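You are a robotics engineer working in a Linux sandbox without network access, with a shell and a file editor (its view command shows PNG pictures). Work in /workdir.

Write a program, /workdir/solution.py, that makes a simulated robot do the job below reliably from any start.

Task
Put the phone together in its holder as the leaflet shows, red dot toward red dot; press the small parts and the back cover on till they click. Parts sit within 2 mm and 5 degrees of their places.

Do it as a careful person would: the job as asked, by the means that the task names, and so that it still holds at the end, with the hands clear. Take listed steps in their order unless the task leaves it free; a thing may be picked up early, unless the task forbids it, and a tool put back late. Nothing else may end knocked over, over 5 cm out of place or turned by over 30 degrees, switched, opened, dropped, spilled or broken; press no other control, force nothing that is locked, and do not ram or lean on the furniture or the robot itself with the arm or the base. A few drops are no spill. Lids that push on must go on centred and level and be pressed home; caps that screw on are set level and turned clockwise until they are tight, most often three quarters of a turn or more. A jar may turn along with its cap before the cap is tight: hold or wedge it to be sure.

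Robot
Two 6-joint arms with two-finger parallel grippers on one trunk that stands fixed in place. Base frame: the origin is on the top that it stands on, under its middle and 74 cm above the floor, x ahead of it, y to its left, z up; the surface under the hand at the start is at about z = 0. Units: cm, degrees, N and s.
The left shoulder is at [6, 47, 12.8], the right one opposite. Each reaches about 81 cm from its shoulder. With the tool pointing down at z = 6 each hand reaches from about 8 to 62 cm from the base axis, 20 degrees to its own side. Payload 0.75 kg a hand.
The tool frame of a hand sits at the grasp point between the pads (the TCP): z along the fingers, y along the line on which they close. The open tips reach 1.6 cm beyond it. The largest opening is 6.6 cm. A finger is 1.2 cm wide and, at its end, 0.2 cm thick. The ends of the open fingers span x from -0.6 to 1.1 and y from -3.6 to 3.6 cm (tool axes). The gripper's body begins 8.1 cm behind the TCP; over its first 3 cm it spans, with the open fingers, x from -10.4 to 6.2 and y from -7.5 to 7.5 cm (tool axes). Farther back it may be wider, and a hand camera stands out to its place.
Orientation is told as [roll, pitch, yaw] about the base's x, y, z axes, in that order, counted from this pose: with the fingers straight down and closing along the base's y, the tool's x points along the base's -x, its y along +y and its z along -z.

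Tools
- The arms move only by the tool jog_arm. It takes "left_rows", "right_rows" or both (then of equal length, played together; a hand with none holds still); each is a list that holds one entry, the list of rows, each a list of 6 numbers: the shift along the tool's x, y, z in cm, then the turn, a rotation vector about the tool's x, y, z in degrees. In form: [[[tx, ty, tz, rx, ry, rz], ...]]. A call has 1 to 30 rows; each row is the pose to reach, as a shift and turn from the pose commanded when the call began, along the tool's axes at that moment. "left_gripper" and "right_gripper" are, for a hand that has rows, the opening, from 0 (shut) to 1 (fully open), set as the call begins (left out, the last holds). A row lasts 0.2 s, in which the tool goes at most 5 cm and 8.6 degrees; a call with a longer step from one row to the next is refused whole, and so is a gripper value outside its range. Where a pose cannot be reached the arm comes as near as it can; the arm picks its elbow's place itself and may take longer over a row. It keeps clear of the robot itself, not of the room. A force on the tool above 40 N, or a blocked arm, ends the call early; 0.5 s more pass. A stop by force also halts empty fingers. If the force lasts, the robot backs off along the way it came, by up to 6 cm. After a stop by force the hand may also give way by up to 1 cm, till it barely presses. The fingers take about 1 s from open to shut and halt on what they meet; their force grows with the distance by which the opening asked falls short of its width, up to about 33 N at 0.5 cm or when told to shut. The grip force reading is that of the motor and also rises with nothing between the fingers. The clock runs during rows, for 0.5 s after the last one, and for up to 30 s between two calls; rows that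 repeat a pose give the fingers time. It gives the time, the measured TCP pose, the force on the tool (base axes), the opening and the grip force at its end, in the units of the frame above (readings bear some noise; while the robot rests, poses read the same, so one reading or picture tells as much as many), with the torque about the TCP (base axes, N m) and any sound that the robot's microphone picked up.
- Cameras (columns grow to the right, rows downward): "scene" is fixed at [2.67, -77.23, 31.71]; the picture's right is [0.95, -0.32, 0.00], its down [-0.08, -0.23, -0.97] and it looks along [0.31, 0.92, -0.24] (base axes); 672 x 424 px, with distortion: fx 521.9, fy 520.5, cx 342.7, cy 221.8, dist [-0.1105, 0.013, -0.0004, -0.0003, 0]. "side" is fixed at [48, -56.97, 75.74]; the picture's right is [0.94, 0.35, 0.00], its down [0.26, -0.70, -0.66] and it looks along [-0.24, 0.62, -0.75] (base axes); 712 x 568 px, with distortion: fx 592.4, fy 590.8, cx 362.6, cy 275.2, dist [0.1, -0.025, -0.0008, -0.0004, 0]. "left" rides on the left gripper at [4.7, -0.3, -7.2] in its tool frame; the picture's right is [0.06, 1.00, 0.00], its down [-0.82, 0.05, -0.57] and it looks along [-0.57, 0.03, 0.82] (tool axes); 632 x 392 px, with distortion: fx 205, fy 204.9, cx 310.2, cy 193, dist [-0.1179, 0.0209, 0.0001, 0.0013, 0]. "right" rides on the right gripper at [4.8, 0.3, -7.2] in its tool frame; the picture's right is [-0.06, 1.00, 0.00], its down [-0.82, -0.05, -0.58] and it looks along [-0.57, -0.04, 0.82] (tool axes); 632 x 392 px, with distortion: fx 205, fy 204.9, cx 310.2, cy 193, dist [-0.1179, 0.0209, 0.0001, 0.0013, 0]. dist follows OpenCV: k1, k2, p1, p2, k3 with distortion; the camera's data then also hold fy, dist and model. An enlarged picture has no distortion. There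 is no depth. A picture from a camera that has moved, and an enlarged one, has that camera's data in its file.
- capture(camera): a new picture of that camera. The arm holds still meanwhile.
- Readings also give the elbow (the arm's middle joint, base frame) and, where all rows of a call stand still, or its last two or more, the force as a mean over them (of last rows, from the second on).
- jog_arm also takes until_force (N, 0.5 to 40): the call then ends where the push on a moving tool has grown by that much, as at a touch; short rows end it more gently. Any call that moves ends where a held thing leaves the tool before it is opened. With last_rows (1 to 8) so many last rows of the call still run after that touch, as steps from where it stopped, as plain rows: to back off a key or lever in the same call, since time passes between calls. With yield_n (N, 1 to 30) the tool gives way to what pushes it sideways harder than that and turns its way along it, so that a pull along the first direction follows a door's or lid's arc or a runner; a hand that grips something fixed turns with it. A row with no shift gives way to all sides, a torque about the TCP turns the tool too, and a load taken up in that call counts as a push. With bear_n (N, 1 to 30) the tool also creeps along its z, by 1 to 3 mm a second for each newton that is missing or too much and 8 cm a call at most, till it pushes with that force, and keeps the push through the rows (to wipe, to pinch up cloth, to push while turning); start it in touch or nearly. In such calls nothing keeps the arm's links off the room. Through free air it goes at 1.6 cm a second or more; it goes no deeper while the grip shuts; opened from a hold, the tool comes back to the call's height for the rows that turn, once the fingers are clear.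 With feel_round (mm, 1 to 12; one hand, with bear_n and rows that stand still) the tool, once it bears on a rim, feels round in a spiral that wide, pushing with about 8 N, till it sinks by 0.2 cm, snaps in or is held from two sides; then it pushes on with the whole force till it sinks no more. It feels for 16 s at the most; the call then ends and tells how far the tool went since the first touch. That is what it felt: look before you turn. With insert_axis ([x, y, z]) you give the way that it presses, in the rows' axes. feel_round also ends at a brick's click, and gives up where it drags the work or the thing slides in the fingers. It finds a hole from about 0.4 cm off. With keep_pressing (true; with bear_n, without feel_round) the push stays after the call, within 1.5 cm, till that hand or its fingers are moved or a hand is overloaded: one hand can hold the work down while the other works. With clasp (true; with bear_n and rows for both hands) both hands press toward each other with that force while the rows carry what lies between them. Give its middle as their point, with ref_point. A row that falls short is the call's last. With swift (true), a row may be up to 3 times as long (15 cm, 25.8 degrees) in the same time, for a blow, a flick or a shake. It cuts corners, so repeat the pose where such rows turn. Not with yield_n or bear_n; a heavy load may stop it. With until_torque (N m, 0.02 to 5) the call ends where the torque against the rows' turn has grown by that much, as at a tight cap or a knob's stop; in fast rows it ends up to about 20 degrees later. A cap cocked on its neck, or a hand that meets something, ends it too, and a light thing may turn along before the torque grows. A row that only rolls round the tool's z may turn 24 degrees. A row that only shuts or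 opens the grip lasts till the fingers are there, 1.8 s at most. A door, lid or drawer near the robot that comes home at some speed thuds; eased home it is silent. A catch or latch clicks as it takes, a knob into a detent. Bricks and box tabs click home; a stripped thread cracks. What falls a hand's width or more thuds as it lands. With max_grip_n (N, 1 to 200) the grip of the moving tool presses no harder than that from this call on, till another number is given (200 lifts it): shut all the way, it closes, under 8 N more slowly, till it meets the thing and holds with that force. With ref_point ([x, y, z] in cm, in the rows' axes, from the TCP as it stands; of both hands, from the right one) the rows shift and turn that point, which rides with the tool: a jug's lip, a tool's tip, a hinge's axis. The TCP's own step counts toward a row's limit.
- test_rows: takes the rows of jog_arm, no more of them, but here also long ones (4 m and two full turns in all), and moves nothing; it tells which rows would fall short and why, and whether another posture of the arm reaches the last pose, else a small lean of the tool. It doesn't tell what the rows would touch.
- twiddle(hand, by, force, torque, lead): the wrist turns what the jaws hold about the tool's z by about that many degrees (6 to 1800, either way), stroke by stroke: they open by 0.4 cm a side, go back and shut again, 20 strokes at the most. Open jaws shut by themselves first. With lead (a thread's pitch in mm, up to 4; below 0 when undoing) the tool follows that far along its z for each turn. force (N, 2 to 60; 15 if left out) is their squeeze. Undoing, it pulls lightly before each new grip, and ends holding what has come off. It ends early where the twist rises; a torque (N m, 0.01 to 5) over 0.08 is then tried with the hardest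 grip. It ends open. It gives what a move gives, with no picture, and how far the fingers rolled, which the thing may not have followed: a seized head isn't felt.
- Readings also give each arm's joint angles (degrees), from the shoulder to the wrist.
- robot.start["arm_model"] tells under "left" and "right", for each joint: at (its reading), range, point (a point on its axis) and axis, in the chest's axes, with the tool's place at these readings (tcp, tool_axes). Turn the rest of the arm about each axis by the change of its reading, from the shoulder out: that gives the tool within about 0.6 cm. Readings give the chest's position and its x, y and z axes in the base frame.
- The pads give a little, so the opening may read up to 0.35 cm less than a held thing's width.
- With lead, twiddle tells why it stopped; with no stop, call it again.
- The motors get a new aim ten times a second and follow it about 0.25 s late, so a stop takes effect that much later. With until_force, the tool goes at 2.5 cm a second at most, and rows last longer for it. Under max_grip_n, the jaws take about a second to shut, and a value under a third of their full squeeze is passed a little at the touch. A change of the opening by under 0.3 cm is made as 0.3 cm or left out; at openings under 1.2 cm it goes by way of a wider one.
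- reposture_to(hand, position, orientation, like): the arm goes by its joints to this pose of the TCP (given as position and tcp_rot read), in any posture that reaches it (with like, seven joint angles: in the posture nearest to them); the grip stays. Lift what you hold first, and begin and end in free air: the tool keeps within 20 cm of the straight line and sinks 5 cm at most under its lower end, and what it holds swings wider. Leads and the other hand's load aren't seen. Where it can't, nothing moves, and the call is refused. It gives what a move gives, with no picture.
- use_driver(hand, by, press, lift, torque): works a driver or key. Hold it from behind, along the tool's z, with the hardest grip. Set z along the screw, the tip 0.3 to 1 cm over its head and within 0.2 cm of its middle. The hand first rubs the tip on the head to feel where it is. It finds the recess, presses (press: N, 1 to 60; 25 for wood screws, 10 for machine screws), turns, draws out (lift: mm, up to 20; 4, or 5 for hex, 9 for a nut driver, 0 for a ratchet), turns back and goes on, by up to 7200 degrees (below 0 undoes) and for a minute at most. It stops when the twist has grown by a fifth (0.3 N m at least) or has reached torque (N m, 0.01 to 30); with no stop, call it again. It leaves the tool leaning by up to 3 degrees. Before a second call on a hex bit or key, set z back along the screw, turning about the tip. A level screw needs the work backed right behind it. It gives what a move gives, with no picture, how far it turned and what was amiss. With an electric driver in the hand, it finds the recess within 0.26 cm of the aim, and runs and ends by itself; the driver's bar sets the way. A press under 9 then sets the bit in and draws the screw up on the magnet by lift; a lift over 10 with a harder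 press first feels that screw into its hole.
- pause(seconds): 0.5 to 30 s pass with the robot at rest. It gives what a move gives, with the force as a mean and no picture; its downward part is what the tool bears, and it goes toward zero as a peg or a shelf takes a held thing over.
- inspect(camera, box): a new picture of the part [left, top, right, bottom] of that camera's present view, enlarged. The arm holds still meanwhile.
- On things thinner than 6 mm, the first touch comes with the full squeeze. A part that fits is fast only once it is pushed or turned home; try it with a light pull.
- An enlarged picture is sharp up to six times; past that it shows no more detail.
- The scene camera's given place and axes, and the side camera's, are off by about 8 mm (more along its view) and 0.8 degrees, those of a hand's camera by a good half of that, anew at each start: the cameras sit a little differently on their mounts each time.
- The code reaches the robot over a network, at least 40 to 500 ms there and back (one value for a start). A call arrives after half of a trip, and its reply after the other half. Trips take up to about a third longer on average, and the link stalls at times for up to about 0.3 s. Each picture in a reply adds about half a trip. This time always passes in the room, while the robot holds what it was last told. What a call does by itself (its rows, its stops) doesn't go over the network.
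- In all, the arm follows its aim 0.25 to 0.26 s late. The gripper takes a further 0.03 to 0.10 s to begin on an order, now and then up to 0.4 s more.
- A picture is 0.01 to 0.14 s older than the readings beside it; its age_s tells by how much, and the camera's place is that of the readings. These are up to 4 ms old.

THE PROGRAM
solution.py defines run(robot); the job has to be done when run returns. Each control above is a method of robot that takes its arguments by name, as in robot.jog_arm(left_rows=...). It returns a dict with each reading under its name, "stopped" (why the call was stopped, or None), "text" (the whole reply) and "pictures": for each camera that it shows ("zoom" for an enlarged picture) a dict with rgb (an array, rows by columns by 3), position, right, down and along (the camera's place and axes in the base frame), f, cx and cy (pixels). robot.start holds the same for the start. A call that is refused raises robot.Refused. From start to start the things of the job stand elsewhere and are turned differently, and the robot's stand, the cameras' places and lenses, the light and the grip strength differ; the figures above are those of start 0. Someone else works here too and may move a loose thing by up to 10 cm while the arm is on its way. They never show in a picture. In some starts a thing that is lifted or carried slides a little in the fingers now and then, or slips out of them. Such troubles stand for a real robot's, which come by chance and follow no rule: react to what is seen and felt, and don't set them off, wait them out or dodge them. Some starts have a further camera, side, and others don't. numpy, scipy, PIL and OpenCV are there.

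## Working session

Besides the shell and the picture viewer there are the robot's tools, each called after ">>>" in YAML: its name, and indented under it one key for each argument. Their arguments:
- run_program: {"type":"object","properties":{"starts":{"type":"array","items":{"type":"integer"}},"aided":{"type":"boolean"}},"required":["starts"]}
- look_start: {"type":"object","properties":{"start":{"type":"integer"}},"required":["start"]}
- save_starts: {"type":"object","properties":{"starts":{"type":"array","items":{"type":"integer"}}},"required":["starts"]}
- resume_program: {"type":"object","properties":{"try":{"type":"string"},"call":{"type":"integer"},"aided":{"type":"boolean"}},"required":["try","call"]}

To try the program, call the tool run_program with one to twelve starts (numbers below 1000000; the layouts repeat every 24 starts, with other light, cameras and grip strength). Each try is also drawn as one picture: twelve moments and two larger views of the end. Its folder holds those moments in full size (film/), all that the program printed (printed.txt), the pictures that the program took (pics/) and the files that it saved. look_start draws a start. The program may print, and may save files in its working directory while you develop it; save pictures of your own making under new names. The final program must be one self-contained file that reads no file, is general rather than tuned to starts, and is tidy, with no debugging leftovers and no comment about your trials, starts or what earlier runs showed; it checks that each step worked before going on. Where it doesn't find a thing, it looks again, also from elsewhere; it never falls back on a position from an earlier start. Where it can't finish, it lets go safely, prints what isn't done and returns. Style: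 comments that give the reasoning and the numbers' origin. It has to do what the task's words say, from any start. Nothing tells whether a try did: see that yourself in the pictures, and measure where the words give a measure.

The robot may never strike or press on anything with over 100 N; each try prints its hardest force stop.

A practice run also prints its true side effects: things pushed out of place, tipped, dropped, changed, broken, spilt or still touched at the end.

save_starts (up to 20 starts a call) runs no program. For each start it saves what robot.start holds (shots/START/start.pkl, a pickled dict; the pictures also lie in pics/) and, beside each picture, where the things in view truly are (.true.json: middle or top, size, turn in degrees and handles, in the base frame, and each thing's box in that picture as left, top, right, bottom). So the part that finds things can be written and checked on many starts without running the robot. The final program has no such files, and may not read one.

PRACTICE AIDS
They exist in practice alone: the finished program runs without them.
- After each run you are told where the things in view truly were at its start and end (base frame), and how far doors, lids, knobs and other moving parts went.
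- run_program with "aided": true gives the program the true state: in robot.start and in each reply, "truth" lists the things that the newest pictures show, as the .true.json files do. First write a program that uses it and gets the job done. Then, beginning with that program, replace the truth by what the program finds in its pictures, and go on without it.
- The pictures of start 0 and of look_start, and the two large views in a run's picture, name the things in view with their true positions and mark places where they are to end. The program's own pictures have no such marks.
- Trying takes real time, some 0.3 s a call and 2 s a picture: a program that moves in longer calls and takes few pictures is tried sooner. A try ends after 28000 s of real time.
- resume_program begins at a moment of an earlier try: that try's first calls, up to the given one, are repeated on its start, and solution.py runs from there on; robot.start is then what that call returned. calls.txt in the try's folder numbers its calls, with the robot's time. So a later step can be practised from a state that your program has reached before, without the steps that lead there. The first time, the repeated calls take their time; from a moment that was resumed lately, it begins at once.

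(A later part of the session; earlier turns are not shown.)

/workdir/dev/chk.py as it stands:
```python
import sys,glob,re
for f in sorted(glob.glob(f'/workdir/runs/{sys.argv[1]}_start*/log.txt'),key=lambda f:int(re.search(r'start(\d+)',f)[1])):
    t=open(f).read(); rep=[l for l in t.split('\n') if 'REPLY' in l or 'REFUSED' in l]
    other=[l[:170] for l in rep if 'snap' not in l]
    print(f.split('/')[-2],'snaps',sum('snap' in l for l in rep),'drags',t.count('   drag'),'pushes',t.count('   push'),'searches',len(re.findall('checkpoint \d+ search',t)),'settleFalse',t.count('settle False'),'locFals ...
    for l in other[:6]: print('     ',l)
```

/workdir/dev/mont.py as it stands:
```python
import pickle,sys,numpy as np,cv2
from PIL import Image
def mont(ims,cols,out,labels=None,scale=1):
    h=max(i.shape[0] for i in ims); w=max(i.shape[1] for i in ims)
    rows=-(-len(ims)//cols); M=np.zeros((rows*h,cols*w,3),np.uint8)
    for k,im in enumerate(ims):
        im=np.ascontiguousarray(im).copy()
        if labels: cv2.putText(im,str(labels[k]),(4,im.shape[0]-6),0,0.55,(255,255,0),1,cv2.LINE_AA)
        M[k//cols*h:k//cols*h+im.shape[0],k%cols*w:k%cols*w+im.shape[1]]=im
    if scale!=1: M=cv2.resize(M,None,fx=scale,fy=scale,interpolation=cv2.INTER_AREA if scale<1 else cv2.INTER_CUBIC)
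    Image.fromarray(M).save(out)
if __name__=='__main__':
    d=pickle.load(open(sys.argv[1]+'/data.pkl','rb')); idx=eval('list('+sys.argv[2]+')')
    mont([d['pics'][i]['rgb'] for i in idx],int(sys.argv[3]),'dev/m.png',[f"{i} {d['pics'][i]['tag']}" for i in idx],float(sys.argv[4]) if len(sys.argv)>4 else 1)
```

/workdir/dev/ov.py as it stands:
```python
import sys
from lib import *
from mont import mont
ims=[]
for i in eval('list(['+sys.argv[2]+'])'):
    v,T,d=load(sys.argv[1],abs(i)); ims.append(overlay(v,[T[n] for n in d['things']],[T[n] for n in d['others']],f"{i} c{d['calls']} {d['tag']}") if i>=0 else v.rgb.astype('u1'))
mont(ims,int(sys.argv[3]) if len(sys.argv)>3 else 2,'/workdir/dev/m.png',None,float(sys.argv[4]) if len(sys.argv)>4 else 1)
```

>>> run_program:
  starts: [56,49,55,59,61,65,48,51,58,62,64,66]

```text
start 56: the program ran to its end; ended at 1303 s after 999 calls; force stops 0; side effects: none; picture: runs/105_start56/film.png
truly, at the start (base frame, cm): phone frame middle [21.3, 27.7, 1.8], turned -115.0 degrees; main board middle [33.1, 29.5, 1.5], turned -115.0 degrees; charging board middle [32.0, -14.5, 1.6], turned -79.0 degrees; phone battery middle [25.6, -35.5, 1.6], turned -79.0 degrees; large camera middle [29.9, 22.6, 1.6], turned -115.0 degrees; small camera middle [27.6, 17.5, 1.6], turned -115.0 degrees; loudspeaker middle [30.7, -20.3, 1.6], turned -79.0 degrees; vibration motor middle [35.4, -19.4, 1.6], turned -79.0 degrees; board shield middle [37.4, -29.8, 1.4], turned -79.0 degrees; connector strip middle [32.7, -30.7, 1.3], turned -79.0 degrees; back cover middle [23.1, -21.9, 1.5], turned -79.0 degrees; blue parts board middle [29.5, -26.0, 0.7], turned -79.0 degrees; leaflet middle [55.5, 7.1, 13.3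], turned -88.0 degrees; blue parts board middle [26.0, 25.5, 0.7], turned -115.0 degrees
truly, at the end (base frame, cm): phone frame middle [23.9, -1.5, 2.4], turned -90.0 degrees; main board middle [23.8, -6.2, 2.4], turned -90.0 degrees; charging board middle [23.8, 4.1, 2.4], turned -90.0 degrees; phone battery middle [23.8, -0.5, 2.5], turned -90.0 degrees; large camera middle [25.7, -5.2, 2.6], turned -89.0 degrees; small camera middle [25.7, -7.1, 2.6], turned -90.0 degrees; loudspeaker middle [22.4, 4.0, 2.5], turned -90.0 degrees; vibration motor middle [25.4, 4.0, 2.5], turned -90.0 degrees; board shield middle [22.2, -5.8, 2.5], turned -90.0 degrees; connector strip middle [24.1, -0.5, 2.6], turned -90.0 degrees; back cover middle [23.9, -1.5, 2.9], turned -90.0 degrees; blue parts board middle [29.2, -26.1, 0.7], turned -80.0 degrees; blue parts board middle [25.9, 25.6, 0.7], turned -115.0 degrees; leaflet middle [55.5, 7.1, 13.3], turned -88.0 degrees
frame 174
main board 224
charging board 329
large camera 414
small camera 493
shield 569
vibration motor 651
loudspeaker 717
battery 772
connector strip 883
back cover 996

start 49: the program ran to its end; ended at 1380 s after 1124 calls; force stops 0; side effects: none; picture: runs/105_start49/film.png
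truly, at the start (base frame, cm): phone frame middle [19.6, 24.6, 1.8], turned -57.0 degrees; main board middle [24.4, 35.6, 1.5], turned -57.0 degrees; charging board middle [40.3, -18.6, 1.6], turned -101.0 degrees; phone battery middle [26.7, -35.9, 1.6], turned -101.0 degrees; large camera middle [28.6, 29.2, 1.6], turned -57.0 degrees; small camera middle [31.6, 24.5, 1.6], turned -57.0 degrees; loudspeaker middle [36.9, -23.5, 1.6], turned -101.0 degrees; vibration motor middle [41.7, -24.4, 1.6], turned -101.0 degrees; board shield middle [39.7, -34.8, 1.4], turned -101.0 degrees; connector strip middle [35.0, -33.9, 1.3], turned -101.0 degrees; back cover middle [29.2, -22.3, 1.5], turned -101.0 degrees; blue parts board middle [33.8, -28.4, 0.7], turned -101.0 degrees; blue parts board middle [24.0, 27.4, 0.7], turned -57.0 degrees; leaflet middle [61.9, -7.0, 13.3], turned -86.0 degrees
truly, at the end (base frame, cm): phone frame middle [28.9, -1.5, 2.4], turned -90.0 degrees; main board middle [28.8, -6.1, 2.4], turned -90.0 degrees; charging board middle [28.8, 4.1, 2.4], turned -90.0 degrees; phone battery middle [28.9, -0.5, 2.5], turned -90.0 degrees; large camera middle [30.7, -5.1, 2.6], turned -90.0 degrees; small camera middle [30.7, -7.0, 2.6], turned -90.0 degrees; loudspeaker middle [27.4, 4.1, 2.5], turned -90.0 degrees; vibration motor middle [30.4, 4.1, 2.5], turned -90.0 degrees; board shield middle [27.2, -5.8, 2.5], turned -90.0 degrees; connector strip middle [29.1, -0.4, 2.6], turned -89.0 degrees; back cover middle [28.9, -1.5, 2.9], turned -90.0 degrees; blue parts board middle [33.4, -28.5, 0.7], turned -101.0 degrees; blue parts board middle [23.9, 27.5, 0.7], turned -57.0 degrees; leaflet middle [61.9, -7.0, 13.3], turned -86.0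 degrees
frame 128
main board 191
charging board 256
large camera 375
small camera 516
shield 607
vibration motor 714
loudspeaker 832
battery 889
connector strip 1016
back cover 1121

start 55: the program ran to its end; ended at 1337 s after 1018 calls; force stops 0; side effects: none; picture: runs/105_start55/film.png
truly, at the start (base frame, cm): phone frame middle [19.1, 27.2, 1.8], turned -102.0 degrees; main board middle [30.3, 31.5, 1.5], turned -102.0 degrees; charging board middle [37.3, -15.1, 1.6], turned -88.0 degrees; phone battery middle [27.9, -34.9, 1.6], turned -88.0 degrees; large camera middle [28.6, 24.1, 1.6], turned -102.0 degrees; small camera middle [27.5, 18.6, 1.6], turned -102.0 degrees; loudspeaker middle [35.1, -20.6, 1.6], turned -88.0 degrees; vibration motor middle [39.9, -20.4, 1.6], turned -88.0 degrees; board shield middle [40.3, -31.0, 1.4], turned -88.0 degrees; connector strip middle [35.5, -31.2, 1.3], turned -88.0 degrees; back cover middle [27.4, -21.1, 1.5], turned -88.0 degrees; blue parts board middle [33.1, -26.1, 0.7], turned -88.0 degrees; leaflet middle [56.5, -11.6, 13.3], turned -87.0 degrees; blue parts board middle [24.2, 26.0, 0.7], turned -102.0 degrees
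truly, at the end (base frame, cm): phone frame middle [28.9, -1.5, 2.4], turned -90.0 degrees; main board middle [28.9, -6.1, 2.4], turned -90.0 degrees; charging board middle [28.8, 4.1, 2.4], turned -90.0 degrees; phone battery middle [28.8, -0.5, 2.5], turned -90.0 degrees; large camera middle [30.7, -5.1, 2.6], turned -90.0 degrees; small camera middle [30.7, -7.0, 2.6], turned -88.0 degrees; loudspeaker middle [27.4, 4.0, 2.5], turned -91.0 degrees; vibration motor middle [30.4, 4.0, 2.5], turned -91.0 degrees; board shield middle [27.3, -5.8, 2.5], turned -90.0 degrees; connector strip middle [29.1, -0.4, 2.6], turned -90.0 degrees; back cover middle [28.9, -1.5, 2.9], turned -90.0 degrees; blue parts board middle [32.7, -26.2, 0.7], turned -89.0 degrees; blue parts board middle [24.1, 26.1, 0.7], turned -103.0 degrees; leaflet middle [56.5, -11.6, 13.3], turned -87.0 degrees
frame 129
main board 203
charging board 305
large camera 394
small camera 470
shield 545
vibration motor 661
loudspeaker 733
battery 789
connector strip 923
back cover 1015

start 59: the program ran to its end; ended at 1591 s after 1204 calls; force stops 0; side effects: none; picture: runs/105_start59/film.png
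truly, at the start (base frame, cm): phone frame middle [27.3, 24.3, 1.8], turned -81.0 degrees; main board middle [36.1, 32.5, 1.5], turned -81.0 degrees; charging board middle [34.2, -18.3, 1.6], turned -76.0 degrees; phone battery middle [28.9, -39.6, 1.6], turned -76.0 degrees; large camera middle [37.3, 25.0, 1.6], turned -81.0 degrees; small camera middle [38.2, 19.5, 1.6], turned -81.0 degrees; loudspeaker middle [33.2, -24.2, 1.6], turned -76.0 degrees; vibration motor middle [37.8, -23.0, 1.6], turned -76.0 degrees; board shield middle [40.3, -33.3, 1.4], turned -76.0 degrees; connector strip middle [35.7, -34.5, 1.3], turned -76.0 degrees; back cover middle [25.6, -26.2, 1.5], turned -76.0 degrees; blue parts board middle [32.3, -29.9, 0.7], turned -76.0 degrees; leaflet middle [58.2, 0.8, 13.3], turned -95.0 degrees; blue parts board middle [32.4, 25.2, 0.7], turned -81.0 degrees
truly, at the end (base frame, cm): phone frame middle [28.9, -1.5, 2.4], turned -90.0 degrees; main board middle [29.0, -6.1, 2.4], turned -89.0 degrees; charging board middle [28.9, 4.1, 2.4], turned -90.0 degrees; phone battery middle [28.9, -0.4, 2.5], turned -90.0 degrees; large camera middle [30.8, -5.1, 2.6], turned -89.0 degrees; small camera middle [30.8, -7.0, 2.6], turned -92.0 degrees; loudspeaker middle [27.4, 4.1, 2.5], turned -91.0 degrees; vibration motor middle [30.5, 4.1, 2.5], turned -89.0 degrees; board shield middle [27.4, -5.8, 2.5], turned -88.0 degrees; connector strip middle [29.2, -0.4, 2.6], turned -89.0 degrees; back cover middle [28.9, -1.5, 2.9], turned -90.0 degrees; blue parts board middle [31.9, -30.1, 0.7], turned -77.0 degrees; blue parts board middle [32.4, 25.2, 0.7], turned -81.0 degrees; leaflet middle [58.2, 0.8, 13.3], turned -95.0 degrees
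frame 140
main board 207
charging board 365
large camera 453
small camera 572
shield 687
vibration motor 760
loudspeaker 836
battery 932
Trying again, since the connector strip does not go into its place.
connector strip 1106
back cover 1201

start 61: the program ran to its end; ended at 1372 s after 1029 calls; force stops 0; side effects: none; picture: runs/105_start61/film.png
truly, at the start (base frame, cm): phone frame middle [17.3, 24.8, 1.8], turned -107.0 degrees; main board middle [28.8, 28.2, 1.5], turned -107.0 degrees; charging board middle [32.5, -17.7, 1.6], turned -85.0 degrees; phone battery middle [24.2, -38.0, 1.6], turned -85.0 degrees; large camera middle [26.6, 21.0, 1.6], turned -107.0 degrees; small camera middle [25.0, 15.6, 1.6], turned -107.0 degrees; loudspeaker middle [30.7, -23.3, 1.6], turned -85.0 degrees; vibration motor middle [35.4, -22.9, 1.6], turned -85.0 degrees; board shield middle [36.4, -33.4, 1.4], turned -85.0 degrees; connector strip middle [31.7, -33.9, 1.3], turned -85.0 degrees; back cover middle [22.9, -24.3, 1.5], turned -85.0 degrees; blue parts board middle [29.0, -28.9, 0.7], turned -85.0 degrees; leaflet middle [56.2, 9.7, 13.3], turned -90.0 degrees; blue parts board middle [22.3, 23.3, 0.7], turned -107.0 degrees
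truly, at the end (base frame, cm): phone frame middle [23.9, -1.5, 2.4], turned -90.0 degrees; main board middle [23.9, -6.2, 2.4], turned -90.0 degrees; charging board middle [23.9, 4.1, 2.4], turned -90.0 degrees; phone battery middle [23.9, -0.4, 2.5], turned -90.0 degrees; large camera middle [25.7, -5.2, 2.6], turned -90.0 degrees; small camera middle [25.7, -7.1, 2.6], turned -89.0 degrees; loudspeaker middle [22.5, 4.1, 2.5], turned -90.0 degrees; vibration motor middle [25.5, 4.1, 2.5], turned -90.0 degrees; board shield middle [22.3, -5.8, 2.5], turned -91.0 degrees; connector strip middle [27.6, -17.9, 1.0], turned -87.0 degrees; back cover middle [21.7, -19.9, 1.5], turned -84.0 degrees; blue parts board middle [27.8, -25.0, 0.7], turned -84.0 degrees; blue parts board middle [22.1, 23.4, 0.7], turned -107.0 degrees; leaflet middle [56.2, 9.7, 13.3], turned -90.0 degrees
frame 117
main board 201
charging board 254
large camera 318
small camera 441
shield 520
vibration motor 587
loudspeaker 666
battery 737
Trying again, since the connector strip is not seen well in the fingers.
Trying again, since the right arm was stopped: stopped in row 7 (right hand): the held thing left the tool; the commanded pose is now the measured one.
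Trying again, since the connector strip was not found.
Trying again, since the connector strip was not found.
Trying again, since the connector strip was not found.
Trying again, since the connector strip was not found.
Trying again, since the connector strip was not found.
Trying again, since the connector strip was not found.
GAVE UP the connector strip could not be put in

start 65: the program ran to its end; ended at 1545 s after 1023 calls; force stops 0; side effects: none; picture: runs/105_start65/film.png
truly, at the start (base frame, cm): phone frame middle [19.3, 23.0, 1.8], turned -110.0 degrees; main board middle [30.9, 25.9, 1.5], turned -110.0 degrees; charging board middle [29.7, -14.7, 1.6], turned -99.0 degrees; phone battery middle [16.6, -32.2, 1.6], turned -99.0 degrees; large camera middle [28.4, 18.7, 1.6], turned -110.0 degrees; small camera middle [26.5, 13.4, 1.6], turned -110.0 degrees; loudspeaker middle [26.5, -19.7, 1.6], turned -99.0 degrees; vibration motor middle [31.2, -20.4, 1.6], turned -99.0 degrees; board shield middle [29.5, -30.9, 1.4], turned -99.0 degrees; connector strip middle [24.8, -30.1, 1.3], turned -99.0 degrees; back cover middle [18.7, -18.6, 1.5], turned -99.0 degrees; blue parts board middle [23.4, -24.6, 0.7], turned -99.0 degrees; leaflet middle [51.4, -0.7, 13.3], turned -84.0 degrees; blue parts board middle [24.2, 21.3, 0.7], turned -110.0 degrees
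truly, at the end (base frame, cm): phone frame middle [28.9, -1.5, 2.4], turned -90.0 degrees; main board middle [28.8, -6.1, 2.4], turned -90.0 degrees; charging board middle [28.8, 4.1, 2.4], turned -90.0 degrees; phone battery middle [28.9, -0.5, 2.5], turned -90.0 degrees; large camera middle [30.7, -5.1, 2.6], turned -89.0 degrees; small camera middle [30.7, -7.0, 2.6], turned -90.0 degrees; loudspeaker middle [27.4, 4.0, 2.5], turned -89.0 degrees; vibration motor middle [30.4, 4.0, 2.5], turned -90.0 degrees; board shield middle [27.2, -5.8, 2.5], turned -90.0 degrees; connector strip middle [29.1, -0.5, 2.6], turned -90.0 degrees; back cover middle [28.9, -1.5, 2.9], turned -90.0 degrees; blue parts board middle [23.4, -24.6, 0.7], turned -99.0 degrees; blue parts board middle [24.1, 21.4, 0.7], turned -110.0 degrees; leaflet middle [51.4, -0.7, 13.3], turned -84.0 degrees
frame 134
main board 185
charging board 238
large camera 313
small camera 460
shield 566
vibration motor 639
loudspeaker 707
battery 778
connector strip 914
back cover 1020

start 48: the program ran to its end; ended at 1801 s after 1072 calls; force stops 0; side effects: none; picture: runs/105_start48/film.png
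truly, at the start (base frame, cm): phone frame middle [28.1, 29.3, 1.8], turned -79.0 degrees; main board middle [36.6, 37.7, 1.5], turned -79.0 degrees; charging board middle [33.8, -10.2, 1.6], turned -84.0 degrees; phone battery middle [25.6, -30.5, 1.6], turned -84.0 degrees; large camera middle [38.1, 30.3, 1.6], turned -79.0 degrees; small camera middle [39.1, 24.8, 1.6], turned -79.0 degrees; loudspeaker middle [32.0, -15.8, 1.6], turned -84.0 degrees; vibration motor middle [36.8, -15.3, 1.6], turned -84.0 degrees; board shield middle [37.8, -25.9, 1.4], turned -84.0 degrees; connector strip middle [33.0, -26.3, 1.3], turned -84.0 degrees; back cover middle [24.2, -16.8, 1.5], turned -84.0 degrees; blue parts board middle [30.3, -21.4, 0.7], turned -84.0 degrees; blue parts board middle [33.2, 30.4, 0.7], turned -79.0 degrees; leaflet middle [62.0, 4.1, 13.3], turned -87.0 degrees
truly, at the end (base frame, cm): phone frame middle [28.9, 8.5, 2.4], turned -90.0 degrees; main board middle [28.9, 3.8, 2.4], turned -90.0 degrees; charging board middle [28.8, 14.1, 2.4], turned -90.0 degrees; phone battery middle [28.8, 9.5, 2.5], turned -90.0 degrees; large camera middle [30.7, 4.8, 2.6], turned -90.0 degrees; small camera middle [30.7, 2.9, 2.6], turned -88.0 degrees; loudspeaker middle [27.4, 14.1, 2.5], turned -86.0 degrees; vibration motor middle [30.4, 14.1, 2.5], turned -91.0 degrees; board shield middle [27.3, 4.2, 2.5], turned -90.0 degrees; connector strip middle [29.2, 9.5, 2.6], turned -90.0 degrees; back cover middle [28.9, 8.5, 2.9], turned -90.0 degrees; blue parts board middle [33.1, 30.4, 0.7], turned -79.0 degrees; blue parts board middle [30.0, -21.5, 0.7], turned -84.0 degrees; leaflet middle [62.0, 4.1, 13.3], turned -87.0 degrees
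frame 151
main board 231
charging board 293
large camera 404
small camera 481
shield 603
vibration motor 675
loudspeaker 776
battery 825
connector strip 949
back cover 1069

start 51: the program ran to its end; ended at 1581 s after 1059 calls; force stops 0; side effects: none; picture: runs/105_start51/film.png
truly, at the start (base frame, cm): phone frame middle [28.8, 25.7, 1.8], turned -73.0 degrees; main board middle [36.4, 34.9, 1.5], turned -73.0 degrees; charging board middle [41.7, -21.5, 1.6], turned -99.0 degrees; phone battery middle [28.8, -39.2, 1.6], turned -99.0 degrees; large camera middle [38.6, 27.7, 1.6], turned -73.0 degrees; small camera middle [40.3, 22.3, 1.6], turned -73.0 degrees; loudspeaker middle [38.6, -26.5, 1.6], turned -99.0 degrees; vibration motor middle [43.3, -27.2, 1.6], turned -99.0 degrees; board shield middle [41.7, -37.7, 1.4], turned -99.0 degrees; connector strip middle [37.0, -37.0, 1.3], turned -99.0 degrees; back cover middle [30.8, -25.5, 1.5], turned -99.0 degrees; leaflet middle [59.8, -0.5, 13.3], turned -91.0 degrees; blue parts board middle [35.6, -31.5, 0.7], turned -99.0 degrees; blue parts board middle [33.7, 27.2, 0.7], turned -73.0 degrees
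truly, at the end (base frame, cm): phone frame middle [28.9, -1.5, 2.4], turned -90.0 degrees; main board middle [28.9, -6.1, 2.4], turned -90.0 degrees; charging board middle [28.8, 4.1, 2.4], turned -90.0 degrees; phone battery middle [28.9, -0.4, 2.5], turned -90.0 degrees; large camera middle [30.7, -5.2, 2.6], turned -90.0 degrees; small camera middle [30.7, -7.1, 2.6], turned -90.0 degrees; loudspeaker middle [27.4, 4.0, 2.5], turned -89.0 degrees; vibration motor middle [30.4, 4.0, 2.5], turned -90.0 degrees; board shield middle [27.3, -5.8, 2.5], turned -89.0 degrees; connector strip middle [29.2, -0.5, 2.6], turned -89.0 degrees; back cover middle [28.9, -1.5, 2.9], turned -90.0 degrees; blue parts board middle [35.0, -31.5, 0.7], turned -99.0 degrees; blue parts board middle [33.6, 27.3, 0.7], turned -73.0 degrees; leaflet middle [59.8, -0.5, 13.3], turned -91.0 degrees
frame 150
main board 241
charging board 331
large camera 406
small camera 506
shield 611
vibration motor 685
loudspeaker 764
battery 816
connector strip 936
back cover 1056

start 58: the program ran to its end; ended at 1677 s after 1048 calls; force stops 0; side effects: none; picture: runs/105_start58/film.png
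truly, at the start (base frame, cm): phone frame middle [20.4, 29.7, 1.8], turned -72.0 degrees; main board middle [27.8, 39.1, 1.5], turned -72.0 degrees; charging board middle [22.3, -11.3, 1.6], turned -91.0 degrees; phone battery middle [11.7, -30.5, 1.6], turned -91.0 degrees; large camera middle [30.2, 31.9, 1.6], turned -72.0 degrees; small camera middle [32.0, 26.5, 1.6], turned -72.0 degrees; loudspeaker middle [19.8, -16.6, 1.6], turned -91.0 degrees; vibration motor middle [24.6, -16.7, 1.6], turned -91.0 degrees; board shield middle [24.3, -27.3, 1.4], turned -91.0 degrees; connector strip middle [19.5, -27.2, 1.3], turned -91.0 degrees; back cover middle [12.0, -16.7, 1.5], turned -91.0 degrees; leaflet middle [44.4, -5.1, 13.3], turned -92.0 degrees; blue parts board middle [25.3, 31.3, 0.7], turned -72.0 degrees; blue parts board middle [17.4, -22.0, 0.7], turned -91.0 degrees
truly, at the end (base frame, cm): phone frame middle [23.9, 3.5, 2.4], turned -90.0 degrees; main board middle [23.8, -1.1, 2.4], turned -90.0 degrees; charging board middle [23.8, 9.1, 2.4], turned -90.0 degrees; phone battery middle [23.8, 4.6, 2.5], turned -90.0 degrees; large camera middle [25.7, -0.1, 2.6], turned -90.0 degrees; small camera middle [25.7, -2.0, 2.6], turned -90.0 degrees; loudspeaker middle [22.4, 9.1, 2.5], turned -90.0 degrees; vibration motor middle [25.4, 9.1, 2.5], turned -90.0 degrees; board shield middle [22.2, -0.7, 2.5], turned -90.0 degrees; connector strip middle [24.1, 4.6, 2.6], turned -90.0 degrees; back cover middle [23.9, 3.5, 2.9], turned -90.0 degrees; blue parts board middle [25.2, 31.3, 0.7], turned -72.0 degrees; blue parts board middle [17.2, -22.1, 0.7], turned -92.0 degrees; leaflet middle [44.4, -5.1, 13.3], turned -92.0 degrees
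frame 153
main board 214
charging board 382
large camera 448
small camera 517
shield 583
vibration motor 647
loudspeaker 731
battery 789
Trying again, since the right arm was stopped: stopped in row 9 (right hand): the held thing left the tool; the commanded pose is now the measured one.
connector strip 936
back cover 1045

start 62: the program ran to its end; ended at 1402 s after 1122 calls; force stops 0; side effects: none; picture: runs/105_start62/film.png
truly, at the start (base frame, cm): phone frame middle [22.6, 20.3, 1.8], turned -65.0 degrees; main board middle [28.8, 30.5, 1.5], turned -65.0 degrees; charging board middle [36.7, -17.7, 1.6], turned -81.0 degrees; phone battery middle [29.8, -38.5, 1.6], turned -81.0 degrees; large camera middle [32.0, 23.7, 1.6], turned -65.0 degrees; small camera middle [34.4, 18.6, 1.6], turned -65.0 degrees; loudspeaker middle [35.2, -23.4, 1.6], turned -81.0 degrees; vibration motor middle [39.9, -22.6, 1.6], turned -81.0 degrees; board shield middle [41.7, -33.1, 1.4], turned -81.0 degrees; connector strip middle [36.9, -33.9, 1.3], turned -81.0 degrees; back cover middle [27.5, -24.9, 1.5], turned -81.0 degrees; leaflet middle [59.3, -2.2, 13.3], turned -95.0 degrees; blue parts board middle [27.3, 22.5, 0.7], turned -65.0 degrees; blue parts board middle [33.9, -29.1, 0.7], turned -81.0 degrees
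truly, at the end (base frame, cm): phone frame middle [28.9, -1.5, 2.4], turned -90.0 degrees; main board middle [28.9, -6.2, 2.4], turned -90.0 degrees; charging board middle [28.8, 4.1, 2.4], turned -90.0 degrees; phone battery middle [28.9, -0.4, 2.5], turned -90.0 degrees; large camera middle [30.7, -5.2, 2.6], turned -90.0 degrees; small camera middle [30.7, -7.1, 2.6], turned -90.0 degrees; loudspeaker middle [27.4, 4.0, 2.5], turned -91.0 degrees; vibration motor middle [30.4, 4.1, 2.5], turned -90.0 degrees; board shield middle [27.3, -5.8, 2.5], turned -90.0 degrees; connector strip middle [29.2, -0.5, 2.6], turned -90.0 degrees; back cover middle [28.9, -1.5, 2.9], turned -90.0 degrees; blue parts board middle [33.5, -29.2, 0.7], turned -81.0 degrees; blue parts board middle [27.2, 22.6, 0.7], turned -64.0 degrees; leaflet middle [59.3, -2.2, 13.3], turned -95.0 degrees
Trying again, since the left arm was stopped: stopped in row 4 (left hand): the held thing left the tool; the commanded pose is now the measured one.
frame 169
main board 234
charging board 293
large camera 396
small camera 562
shield 641
vibration motor 705
loudspeaker 796
battery 887
connector strip 996
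back cover 1119

start 64: the program ran to its end; ended at 1403 s after 1207 calls; force stops 0; side effects: none; picture: runs/105_start64/film.png
truly, at the start (base frame, cm): phone frame middle [23.3, 36.1, 1.8], turned -93.0 degrees; main board middle [33.6, 42.2, 1.5], turned -93.0 degrees; charging board middle [31.7, -9.5, 1.6], turned -103.0 degrees; phone battery middle [17.4, -26.1, 1.6], turned -103.0 degrees; large camera middle [33.3, 34.6, 1.6], turned -93.0 degrees; small camera middle [33.0, 29.0, 1.6], turned -93.0 degrees; loudspeaker middle [28.1, -14.2, 1.6], turned -103.0 degrees; vibration motor middle [32.8, -15.3, 1.6], turned -103.0 degrees; board shield middle [30.4, -25.6, 1.4], turned -103.0 degrees; connector strip middle [25.8, -24.5, 1.3], turned -103.0 degrees; back cover middle [20.5, -12.7, 1.5], turned -103.0 degrees; leaflet middle [54.3, 15.3, 13.3], turned -84.0 degrees; blue parts board middle [24.8, -19.0, 0.7], turned -103.0 degrees; blue parts board middle [28.5, 35.8, 0.7], turned -93.0 degrees
truly, at the end (base frame, cm): phone frame middle [23.9, 8.5, 2.4], turned -90.0 degrees; main board middle [23.9, 3.8, 2.4], turned -90.0 degrees; charging board middle [23.9, 14.1, 2.4], turned -90.0 degrees; phone battery middle [23.9, 9.5, 2.5], turned -90.0 degrees; large camera middle [25.7, 4.8, 2.6], turned -93.0 degrees; small camera middle [25.7, 2.9, 2.6], turned -90.0 degrees; loudspeaker middle [22.4, 14.0, 2.5], turned -90.0 degrees; vibration motor middle [25.5, 14.0, 2.5], turned -90.0 degrees; board shield middle [22.3, 4.2, 2.5], turned -90.0 degrees; connector strip middle [24.2, 9.5, 2.6], turned -90.0 degrees; back cover middle [23.9, 8.5, 2.9], turned -90.0 degrees; blue parts board middle [28.4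, 35.9, 0.7], turned -93.0 degrees; blue parts board middle [24.7, -19.0, 0.7], turned -103.0 degrees; leaflet middle [54.3, 15.3, 13.3], turned -84.0 degrees
frame 128
main board 200
charging board 290
large camera 364
small camera 453
shield 541
vibration motor 764
loudspeaker 848
battery 930
connector strip 1083
back cover 1204

start 66: the program ran to its end; ended at 1862 s after 1162 calls; force stops 0; side effects: none; picture: runs/105_start66/film.png
truly, at the start (base frame, cm): phone frame middle [24.0, 37.6, 1.8], turned -124.0 degrees; main board middle [36.0, 37.5, 1.5], turned -124.0 degrees; charging board middle [31.4, -8.2, 1.6], turned -108.0 degrees; phone battery middle [15.7, -23.5, 1.6], turned -108.0 degrees; large camera middle [31.7, 31.2, 1.6], turned -124.0 degrees; small camera middle [28.6, 26.6, 1.6], turned -124.0 degrees; loudspeaker middle [27.5, -12.6, 1.6], turned -108.0 degrees; vibration motor middle [32.0, -14.1, 1.6], turned -108.0 degrees; board shield middle [28.7, -24.2, 1.4], turned -108.0 degrees; connector strip middle [24.2, -22.7, 1.3], turned -108.0 degrees; back cover middle [20.0, -10.4, 1.5], turned -108.0 degrees; leaflet middle [56.1, 9.9, 13.3], turned -88.0 degrees; blue parts board middle [23.7, -17.1, 0.7], turned -108.0 degrees; blue parts board middle [28.3, 34.7, 0.7], turned -124.0 degrees
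truly, at the end (base frame, cm): phone frame middle [28.9, 8.5, 2.4], turned -90.0 degrees; main board middle [28.9, 3.8, 2.4], turned -90.0 degrees; charging board middle [28.8, 14.1, 2.4], turned -90.0 degrees; phone battery middle [28.9, 9.5, 2.5], turned -90.0 degrees; large camera middle [30.7, 4.8, 2.6], turned -88.0 degrees; small camera middle [30.7, 2.9, 2.6], turned -90.0 degrees; loudspeaker middle [27.4, 14.0, 2.5], turned -90.0 degrees; vibration motor middle [30.4, 14.0, 2.5], turned -90.0 degrees; board shield middle [27.3, 4.2, 2.5], turned -89.0 degrees; back cover middle [28.9, 8.5, 2.9], turned -90.0 degrees; blue parts board middle [28.2, 34.8, 0.7], turned -124.0 degrees; blue parts board middle [23.6, -17.1, 0.7], turned -108.0 degrees; leaflet middle [56.1, 9.9, 13.3], turned -88.0 degrees
frame 120
main board 172
charging board 309
large camera 385
small camera 461
shield 569
vibration motor 676
loudspeaker 792
Trying again, since the right arm was stopped: stopped in row 8 (right hand): the held thing left the tool; the commanded pose is now the measured one.
battery 895
connector strip 1039
back cover 1159
```

```bash
cd /workdir/dev; sed -i "s/'checkpoint \\\\d+ search'/r'checkpoint \\\\d+ search'/; s/'locate \\\\w+ \\\\w+ False'/r'locate (?:right|left) (?:\\\\w+ )+False'/" chk.py; python3 chk.py 105 2>&1 | cut -c1-150; cd ../runs; awk '/checkpoint.*pick connector/{f=1} f' 105_start61/log.txt | grep -v trace | cut -c1-200 | head -50
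```

```text
105_start48 snaps 7 drags 0 pushes 7 searches 0 settleFalse 0 locFalse 4
105_start49 snaps 7 drags 0 pushes 7 searches 0 settleFalse 0 locFalse 4
105_start51 snaps 7 drags 0 pushes 7 searches 0 settleFalse 0 locFalse 4
105_start55 snaps 7 drags 0 pushes 7 searches 0 settleFalse 0 locFalse 4
105_start56 snaps 7 drags 0 pushes 7 searches 0 settleFalse 0 locFalse 4
105_start58 snaps 7 drags 0 pushes 7 searches 1 settleFalse 0 locFalse 4
      [813 1232s]    REPLY jog_arm stopped in row 9 (right hand): the held thing left the tool; the commanded pose is now the measured one ['stopped i
105_start59 snaps 7 drags 0 pushes 7 searches 1 settleFalse 1 locFalse 4
105_start61 snaps 5 drags 0 pushes 5 searches 6 settleFalse 0 locFalse 4
      [763 1111s]    REPLY jog_arm stopped in row 7 (right hand): the held thing left the tool; the commanded pose is now the measured one ['stopped i
105_start62 snaps 7 drags 0 pushes 7 searches 1 settleFalse 0 locFalse 4
      [74 98s]    REPLY jog_arm stopped in row 4 (left hand): the held thing left the tool; the commanded pose is now the measured one ['stopped in ro
105_start64 snaps 7 drags 0 pushes 7 searches 0 settleFalse 0 locFalse 4
105_start65 snaps 7 drags 0 pushes 7 searches 0 settleFalse 0 locFalse 4
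105_start66 snaps 7 drags 1 pushes 7 searches 1 settleFalse 0 locFalse 4
      [821 1265s]    REPLY jog_arm stopped in row 8 (right hand): the held thing left the tool; the commanded pose is now the measured one ['stopped i
[737 1075s] == checkpoint 737 pick connector strip cpu 12
[742 1084s]   locate right right True 171 share 1.00 shift [ 0.42 -0.16  0.05] turn [ 0.49  0.04 -0.73]
[742 1084s]   measure connector strip in right 172 share 1.00 off [ 0.   -0.01  0.   -0.   -0.   -0.13] local [5.2  2.19 1.4 ]
[745 1087s]   look right right 173 share 1.00 shift [ 0.45 -0.13  0.02] turn [ 0.47  0.06 -0.75] z 2.79 | conn 1.00 [0 0 1]
[747 1090s]   settle True 2 calls [0.1  0.15] {} z 1.93 miss [ 0.05 -0.02 -0.08] [-0.1  0.1 -0.1] F [-0.1, -0.9, 1.4]
[749 1091s]   look right right 174 share 1.00 shift [ 0.48 -0.13  0.  ] turn [ 0.44  0.05 -0.74] z 1.82 | conn 1.00 [0 0 1]
[751 1093s]   settle True 2 calls [0.12 0.15] {} z 1.23 miss [ 0.09 -0.03 -0.04] [-0.3  0.1 -0.2] F [0.8, 0.9, 0.4]
[754 1096s]   settle True 3 calls [0.1  0.06] {'lane': None} z 0.70 miss [-0.02  0.01 -0.05] [ 0.  -0.  -0.2] F [0.5, 0.9, -2.8]
[755 1098s]   grip (7,) {} 0.73 18.6
[757 1100s]   look right right 175 share 0.41 shift [ 0.48 -0.13  0.02] turn [ 0.44  0.05 -0.73] z 0.87 | conn 0.35 [ 0  1 -1]
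[760 1104s]   measure connector strip in hand 176 share 0.38 off [ 0.05  0.01  0.   -0.01 -0.32 -0.51] local [-0.15 -0.01 -0.53]
[760 1104s] !! PRINT Trying again, since the connector strip is not seen well in the fingers.
[762 1108s] == checkpoint 762 place connector strip cpu 12
[763 1111s]    REPLY jog_arm stopped in row 7 (right hand): the held thing left the tool; the commanded pose is now the measured one ['stopped in row 7 (right hand): the held thing left the tool; the 
[763 1111s] !! PRINT Trying again, since the right arm was stopped: stopped in row 7 (right hand): the held thing left the tool; the commanded pose is now the measured one.
[764 1114s] == checkpoint 764 search connector strip cpu 12
[765 1116s]   grip () {} 6.6 0.0
[769 1119s]   measure connector strip in hand 177 share 0.36 off [ 0.   -0.03 -0.03  0.01 -0.01  2.79] local [21.82 -9.9   0.17]
[769 1119s]   measure connector strip in hand 178 share 0.36 off [-0.    0.03 -0.03 -0.01  0.01  2.79] local [21.82 -9.9   0.17]
[770 1119s]   measure connector strip in hand 179 share 0.28 off [-0.15  0.03  0.24  0.01  0.07  0.92] local [22.98 -7.66  2.94]
[770 1119s]   measure connector strip in hand 180 share 0.28 off [ 0.15 -0.03  0.24 -0.01 -0.07  0.92] local [22.98 -7.66  2.94]
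[771 1119s]   measure connector strip in hand 181 share 0.38 off [ 0.07  0.05  0.02 -0.    0.    2.76] local [ 22.76 -10.83   2.72]
[771 1119s]   measure connector strip in hand 182 share 0.38 off [-0.07 -0.05  0.02  0.   -0.    2.76] local [ 22.76 -10.83   2.72]
[773 1119s]   measure connector strip in hand 183 share 0.14 off [ 0.19 -0.05  0.33 -0.02  0.06 -3.31] local [ 47.24 -10.06   3.03]
[773 1119s]   measure connector strip in hand 184 share 0.14 off [-0.19  0.05  0.33  0.02 -0.06 -3.31] local [ 47.24 -10.06   3.03]
[774 1119s]   measure connector strip in hand 185 share 0.21 off [-0.16 -0.38 -0.47  1.74  2.03 -0.11] local [ 32.09 -10.41  -0.27]
[774 1119s]   measure connector strip in hand 186 share 0.21 off [ 0.16  0.38 -0.47 -1.74 -2.03 -0.11] local [ 32.09 -10.41  -0.27]
[775 1119s]   measure connector strip in hand 187 share 0.10 off [0.18 0.05 0.13 0.01 0.01 2.55] local [ 34.31 -13.92   2.83]
[775 1119s]   measure connector strip in hand 188 share 0.10 off [-0.18 -0.05  0.13 -0.01 -0.01  2.55] local [ 34.31 -13.92   2.83]
[777 1119s]   measure connector strip in hand 189 share 0.34 off [ 0.3  -0.58 -0.62  1.9   2.82  2.35] local [ 17.96 -15.48   2.08]
[777 1119s]   measure connector strip in hand 190 share 0.34 off [-0.3   0.58 -0.62 -1.9  -2.82  2.35] local [ 17.96 -15.48   2.08]
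[778 1119s]   measure connector strip in hand 191 share 0.34 off [ 0.21 -0.57 -0.57  0.5   0.73  1.63] local [ 16.94 -14.7   -0.37]
[778 1119s]   measure connector strip in hand 192 share 0.34 off [-0.21  0.57 -0.57 -0.5  -0.73  1.63] local [ 16.94 -14.7   -0.37]
[779 1119s]   measure connector strip in hand 193 share 0.41 off [ 0.01  0.61  0.67 -1.23  1.28 -2.12] local [ 16.37 -20.88   0.87]
[779 1119s]   measure connector strip in hand 194 share 0.42 off [-0.   -0.6   0.67  1.24 -1.18 -2.17] local [ 16.38 -20.89   0.87]
[783 1132s]   measure connector strip in hand 195 share 0.06 off [ 0.    0.19  0.06  0.    0.   -1.23] local [ 24.55 -21.3    2.76]
[783 1132s]   measure connector strip in hand 196 share 0.06 off [-0.   -0.19  0.06 -0.   -0.   -1.23] local [ 24.55 -21.3    2.76]
[784 1132s]   measure connector strip in hand 197 share 0.07 off [ 0.    0.16  0.04  0.    0.   -3.09] local [ 24.28 -19.86   0.24]
[784 1132s]   measure connector strip in hand 198 share 0.07 off [-0.   -0.16  0.04 -0.   -0.   -3.09] local [ 24.28 -19.86   0.24]
[785 1132s]   measure connector strip in hand 199 share 0.27 off [ 0.04  0.83  0.74 -0.34  1.13  7.04] local [ 21.42 -24.68   0.94]
[785 1132s]   measure connector strip in hand 200 share 0.27 off [-0.04 -0.83  0.74  0.34 -1.13  7.04] local [ 21.42 -24.68   0.94]
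[787 1132s]   measure connector strip in hand 201 share 0.07 off [ 0.   -0.15  0.15 -0.    0.    0.69] local [ 36.86 -27.39   0.35]
[787 1132s]   measure connector strip in hand 202 share 0.07 off [-0.    0.15  0.15  0.   -0.    0.69] local [ 36.86 -27.39   0.35]
[788 1132s]   measure connector strip in hand 203 share 0.07 off [ 0.   -0.13  0.13 -0.    0.    0.67] local [ 35.82 -27.24   2.83]
[788 1132s]   measure connector strip in hand 204 share 0.07 off [-0.    0.13  0.13  0.   -0.    0.67] local [ 35.82 -27.24   2.83]
[789 1132s]   measure connector strip in hand 205 share 0.37 off [-0.1  -0.35  0.25 -0.12  7.26  9.15] local [ 36.62 -25.64   2.95]
[789 1132s]   measure connector strip in hand 206 share 0.36 off [ 0.17  0.37  0.25  0.13 -6.48  9.48] local [ 36.63 -25.72   2.95]
[791 1132s]   measure connector strip in hand 207 share 0.35 off [ 0.29 -0.71 -0.44 -0.91  4.1  -0.81] local [ 17.48 -21.62  -0.24]
[791 1132s]   measure connector strip in hand 208 share 0.35 off [-0.29  0.71 -0.44  0.91 -4.1  -0.81] local [ 17.48 -21.62  -0.24]
[792 1132s]   measure connector strip in hand 209 share 0.27 off [ 0.   -0.57 -0.56 -0.96  1.08 -1.94] local [ 18.55 -23.09   2.14]
```

```bash
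cd /workdir/dev; python3 ov.py 105_61 "174,175,-175,-176,-177,-195" 3 0.65; ls ../runs/105_start61/film
```

```text
00_0s.png
01_50s.png
02_86s.png
03_140s.png
04_218s.png
05_346s.png
06_474s.png
07_651s.png
08_804s.png
09_991s.png
10_1161s.png
11_1372s.png
```

View /workdir/dev/m.png

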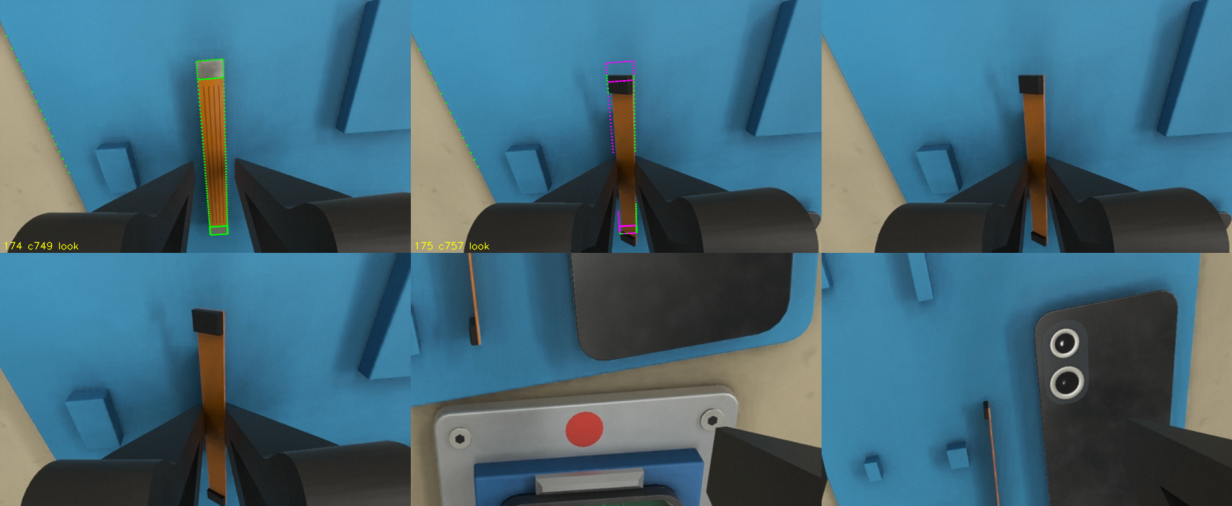

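View /workdir/runs/105_start61/film.png

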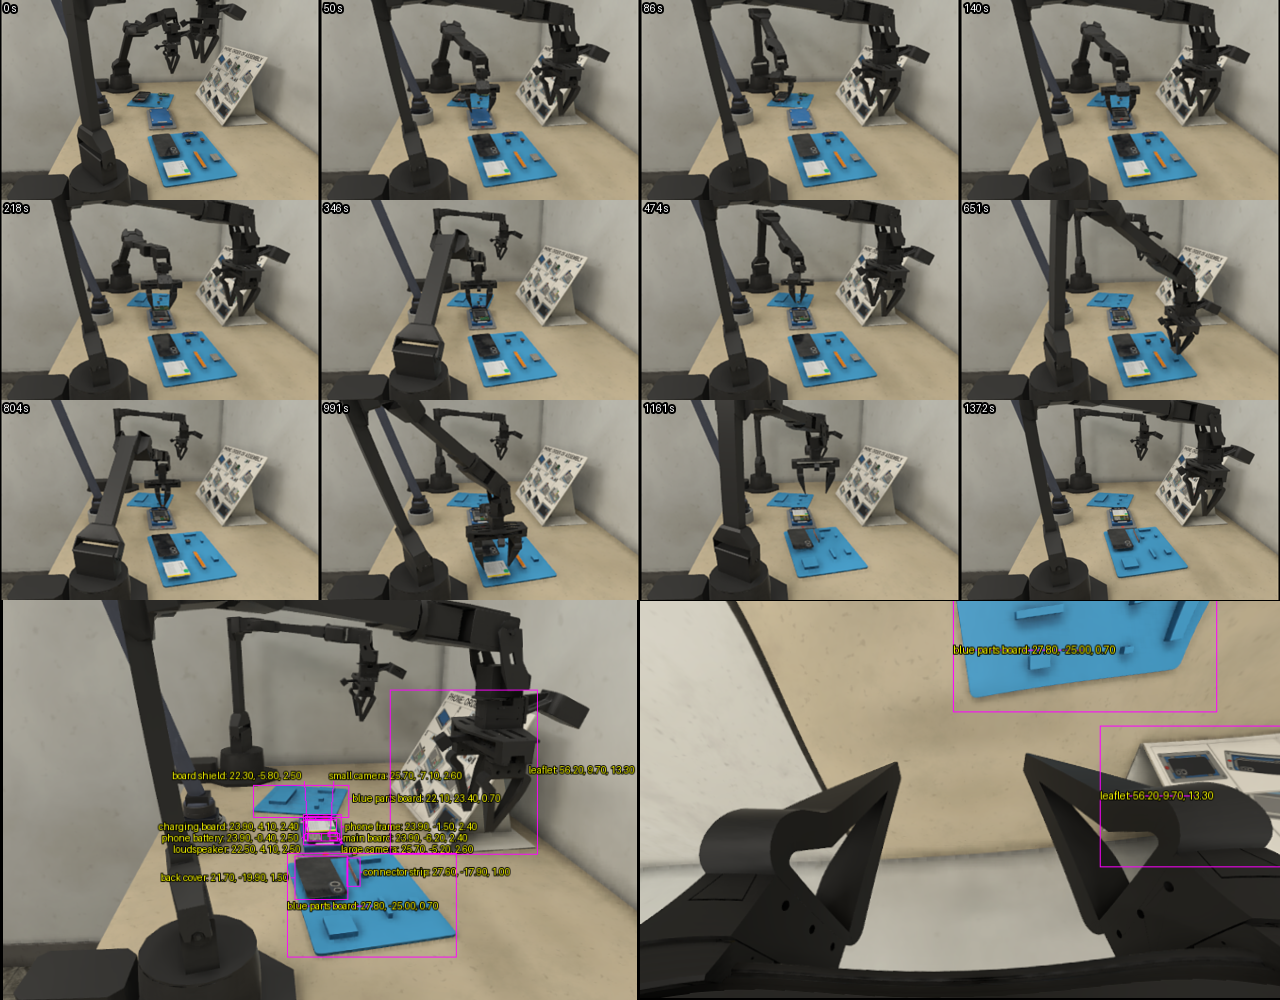

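```bash
cd /workdir/dev; grep -A8 "checkpoint.*pick back" ../runs/105_start55/log.txt | cut -c1-120;  grep -A6 "checkpoint.*place conn" ../runs/105_start55/log.txt | cut -c1-120; cat rect.py | head -30
```

```text
[923 1211s] == checkpoint 923 pick back cover cpu 13
[928 1216s]   locate right holder True 198 share 0.78 shift [-0.02 -0.56  0.05] turn [-1.46  0.43 -1.14]
[931 1219s]   look right holder 199 share 0.85 shift [-0.02 -0.54  0.06] turn [-1.56  0.56 -1.09] z 4.15 | fram 0.84 [ 4
[936 1225s]   locate right right True 200 share 0.93 shift [0.61 0.11 0.02] turn [-1.26  0.94  1.07]
[936 1225s]   measure back cover in right 201 share 0.91 off [ 0.    0.   -0.    0.   -0.   -0.01] local [-5.2  -5.62  1
[939 1228s]   look right right 202 share 1.00 shift [0.62 0.11 0.02] turn [-1.41  0.99  1.1 ] z 2.92 | back 1.00 [1 0 0]
[942 1230s]   settle True 3 calls [0.1  0.15] {} z 1.97 miss [0.04 0.06 0.03] [-0.3 -0.2 -0. ] F [2.3, 3.3, -1.1]
[942 1230s]         trace i(12 8 94) r(6 16 27) r(-2 10 2) r(3 6 3)
[944 1231s]   look right right 203 share 1.00 shift [ 0.63  0.12 -0.02] turn [-1.35  1.    1.11] z 1.96 | back 1.00 [0 1
[810 1019s] == checkpoint 810 place connector strip cpu 11
[815 1025s]   locate right holder True 177 share 0.89 shift [ 0.12 -0.54  0.06] turn [-1.66  1.7  -1.13]
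[816 1025s]   measure connector strip in hand 178 share 0.93 off [ 0.01 -0.   -0.    0.04  0.2  -0.08] local [-0.03 -0.0
[819 1028s]   measure connector strip in hand 179 share 0.95 off [ 0.01 -0.   -0.    0.04  0.23 -0.03] local [-0.03 -0.0
[819 1028s]   look right holder 180 share 0.88 shift [ 0.05 -0.56  0.06] turn [-1.44  1.17 -1.25] z 3.94 | fram 0.79 [ 3
[821 1030s]   settle True 2 calls [0.1  0.15] {} z 3.10 miss [-0.04  0.05  0.02] [-0.3  0.   0.2] F [-2.0, -3.5, 0.2]
[821 1030s]         trace i(-11 -10 83) r(-8 -8 9) r(-3 5 2)
import json,numpy as np,cv2
from PIL import Image
def rect(im,cam,c,yaw,z,xr,yr,s,grid=True,Tc=None):
    xs=np.arange(xr[0],xr[1],1/s); ys=np.arange(yr[1],yr[0],-1/s)
    X,Y=np.meshgrid(xs,ys); a=np.radians(yaw)
    P=np.stack([c[0]+X*np.cos(a)-Y*np.sin(a),c[1]+X*np.sin(a)+Y*np.cos(a),z+0*X],-1)
    if Tc is None:
        P=(P-np.array(cam['position']))@np.array([cam['right'],cam['down'],cam['along']]).T
    else: P=(P-Tc[:3,3])@Tc[:3,:3]
    u=P[...,0]/P[...,2]*cam['f']+cam['cx']; v=P[...,1]/P[...,2]*cam['f']+cam['cy']
    o=cv2.remap(im,u.astype('f4'),v.astype('f4'),cv2.INTER_CUBIC)
    o=np.clip((o/255.)**0.75*275,0,255).astype('u1')
    if grid:
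        g=o.copy()
        for x in range(int(np.ceil(xr[0])),int(xr[1])+1):
            u=int(round((x-xr[0])*s)); cv2.line(g,(u,0),(u,o.shape[0]),(255,0,255),1); cv2.putText(o,str(x),(u+2,12),0,.45,(255,255,0),1)
        for y in range(int(np.ceil(yr[0])),int(yr[1])+1):
            v=int(round((yr[1]-y)*s)); cv2.line(g,(0,v),(o.shape[1],v),(255,0,255),1); cv2.putText(o,str(y),(2,v-2),0,.45,(255,255,0),1)
        o=cv2.addWeighted(o,.75,g,.25,0)
    return o
if __name__=='__main__':
    L=lambda n:(np.array(Image.open(f'runs/005_start2/pics/{n}_zoom.png'))[...,:3],json.load(open(f'runs/005_start2/pics/{n}_zoom.json')))
    a=rect(*L('010'),(30.8,2.0),-90,2.0,(-11,11),(-7,7),50)
    b=rect(*L('012'),(31,26.4),-114,1.5,(-11,11),(-11,11),50)
    Image.fromarray(np.vstack([a,b])).save('dev/m.png')
```

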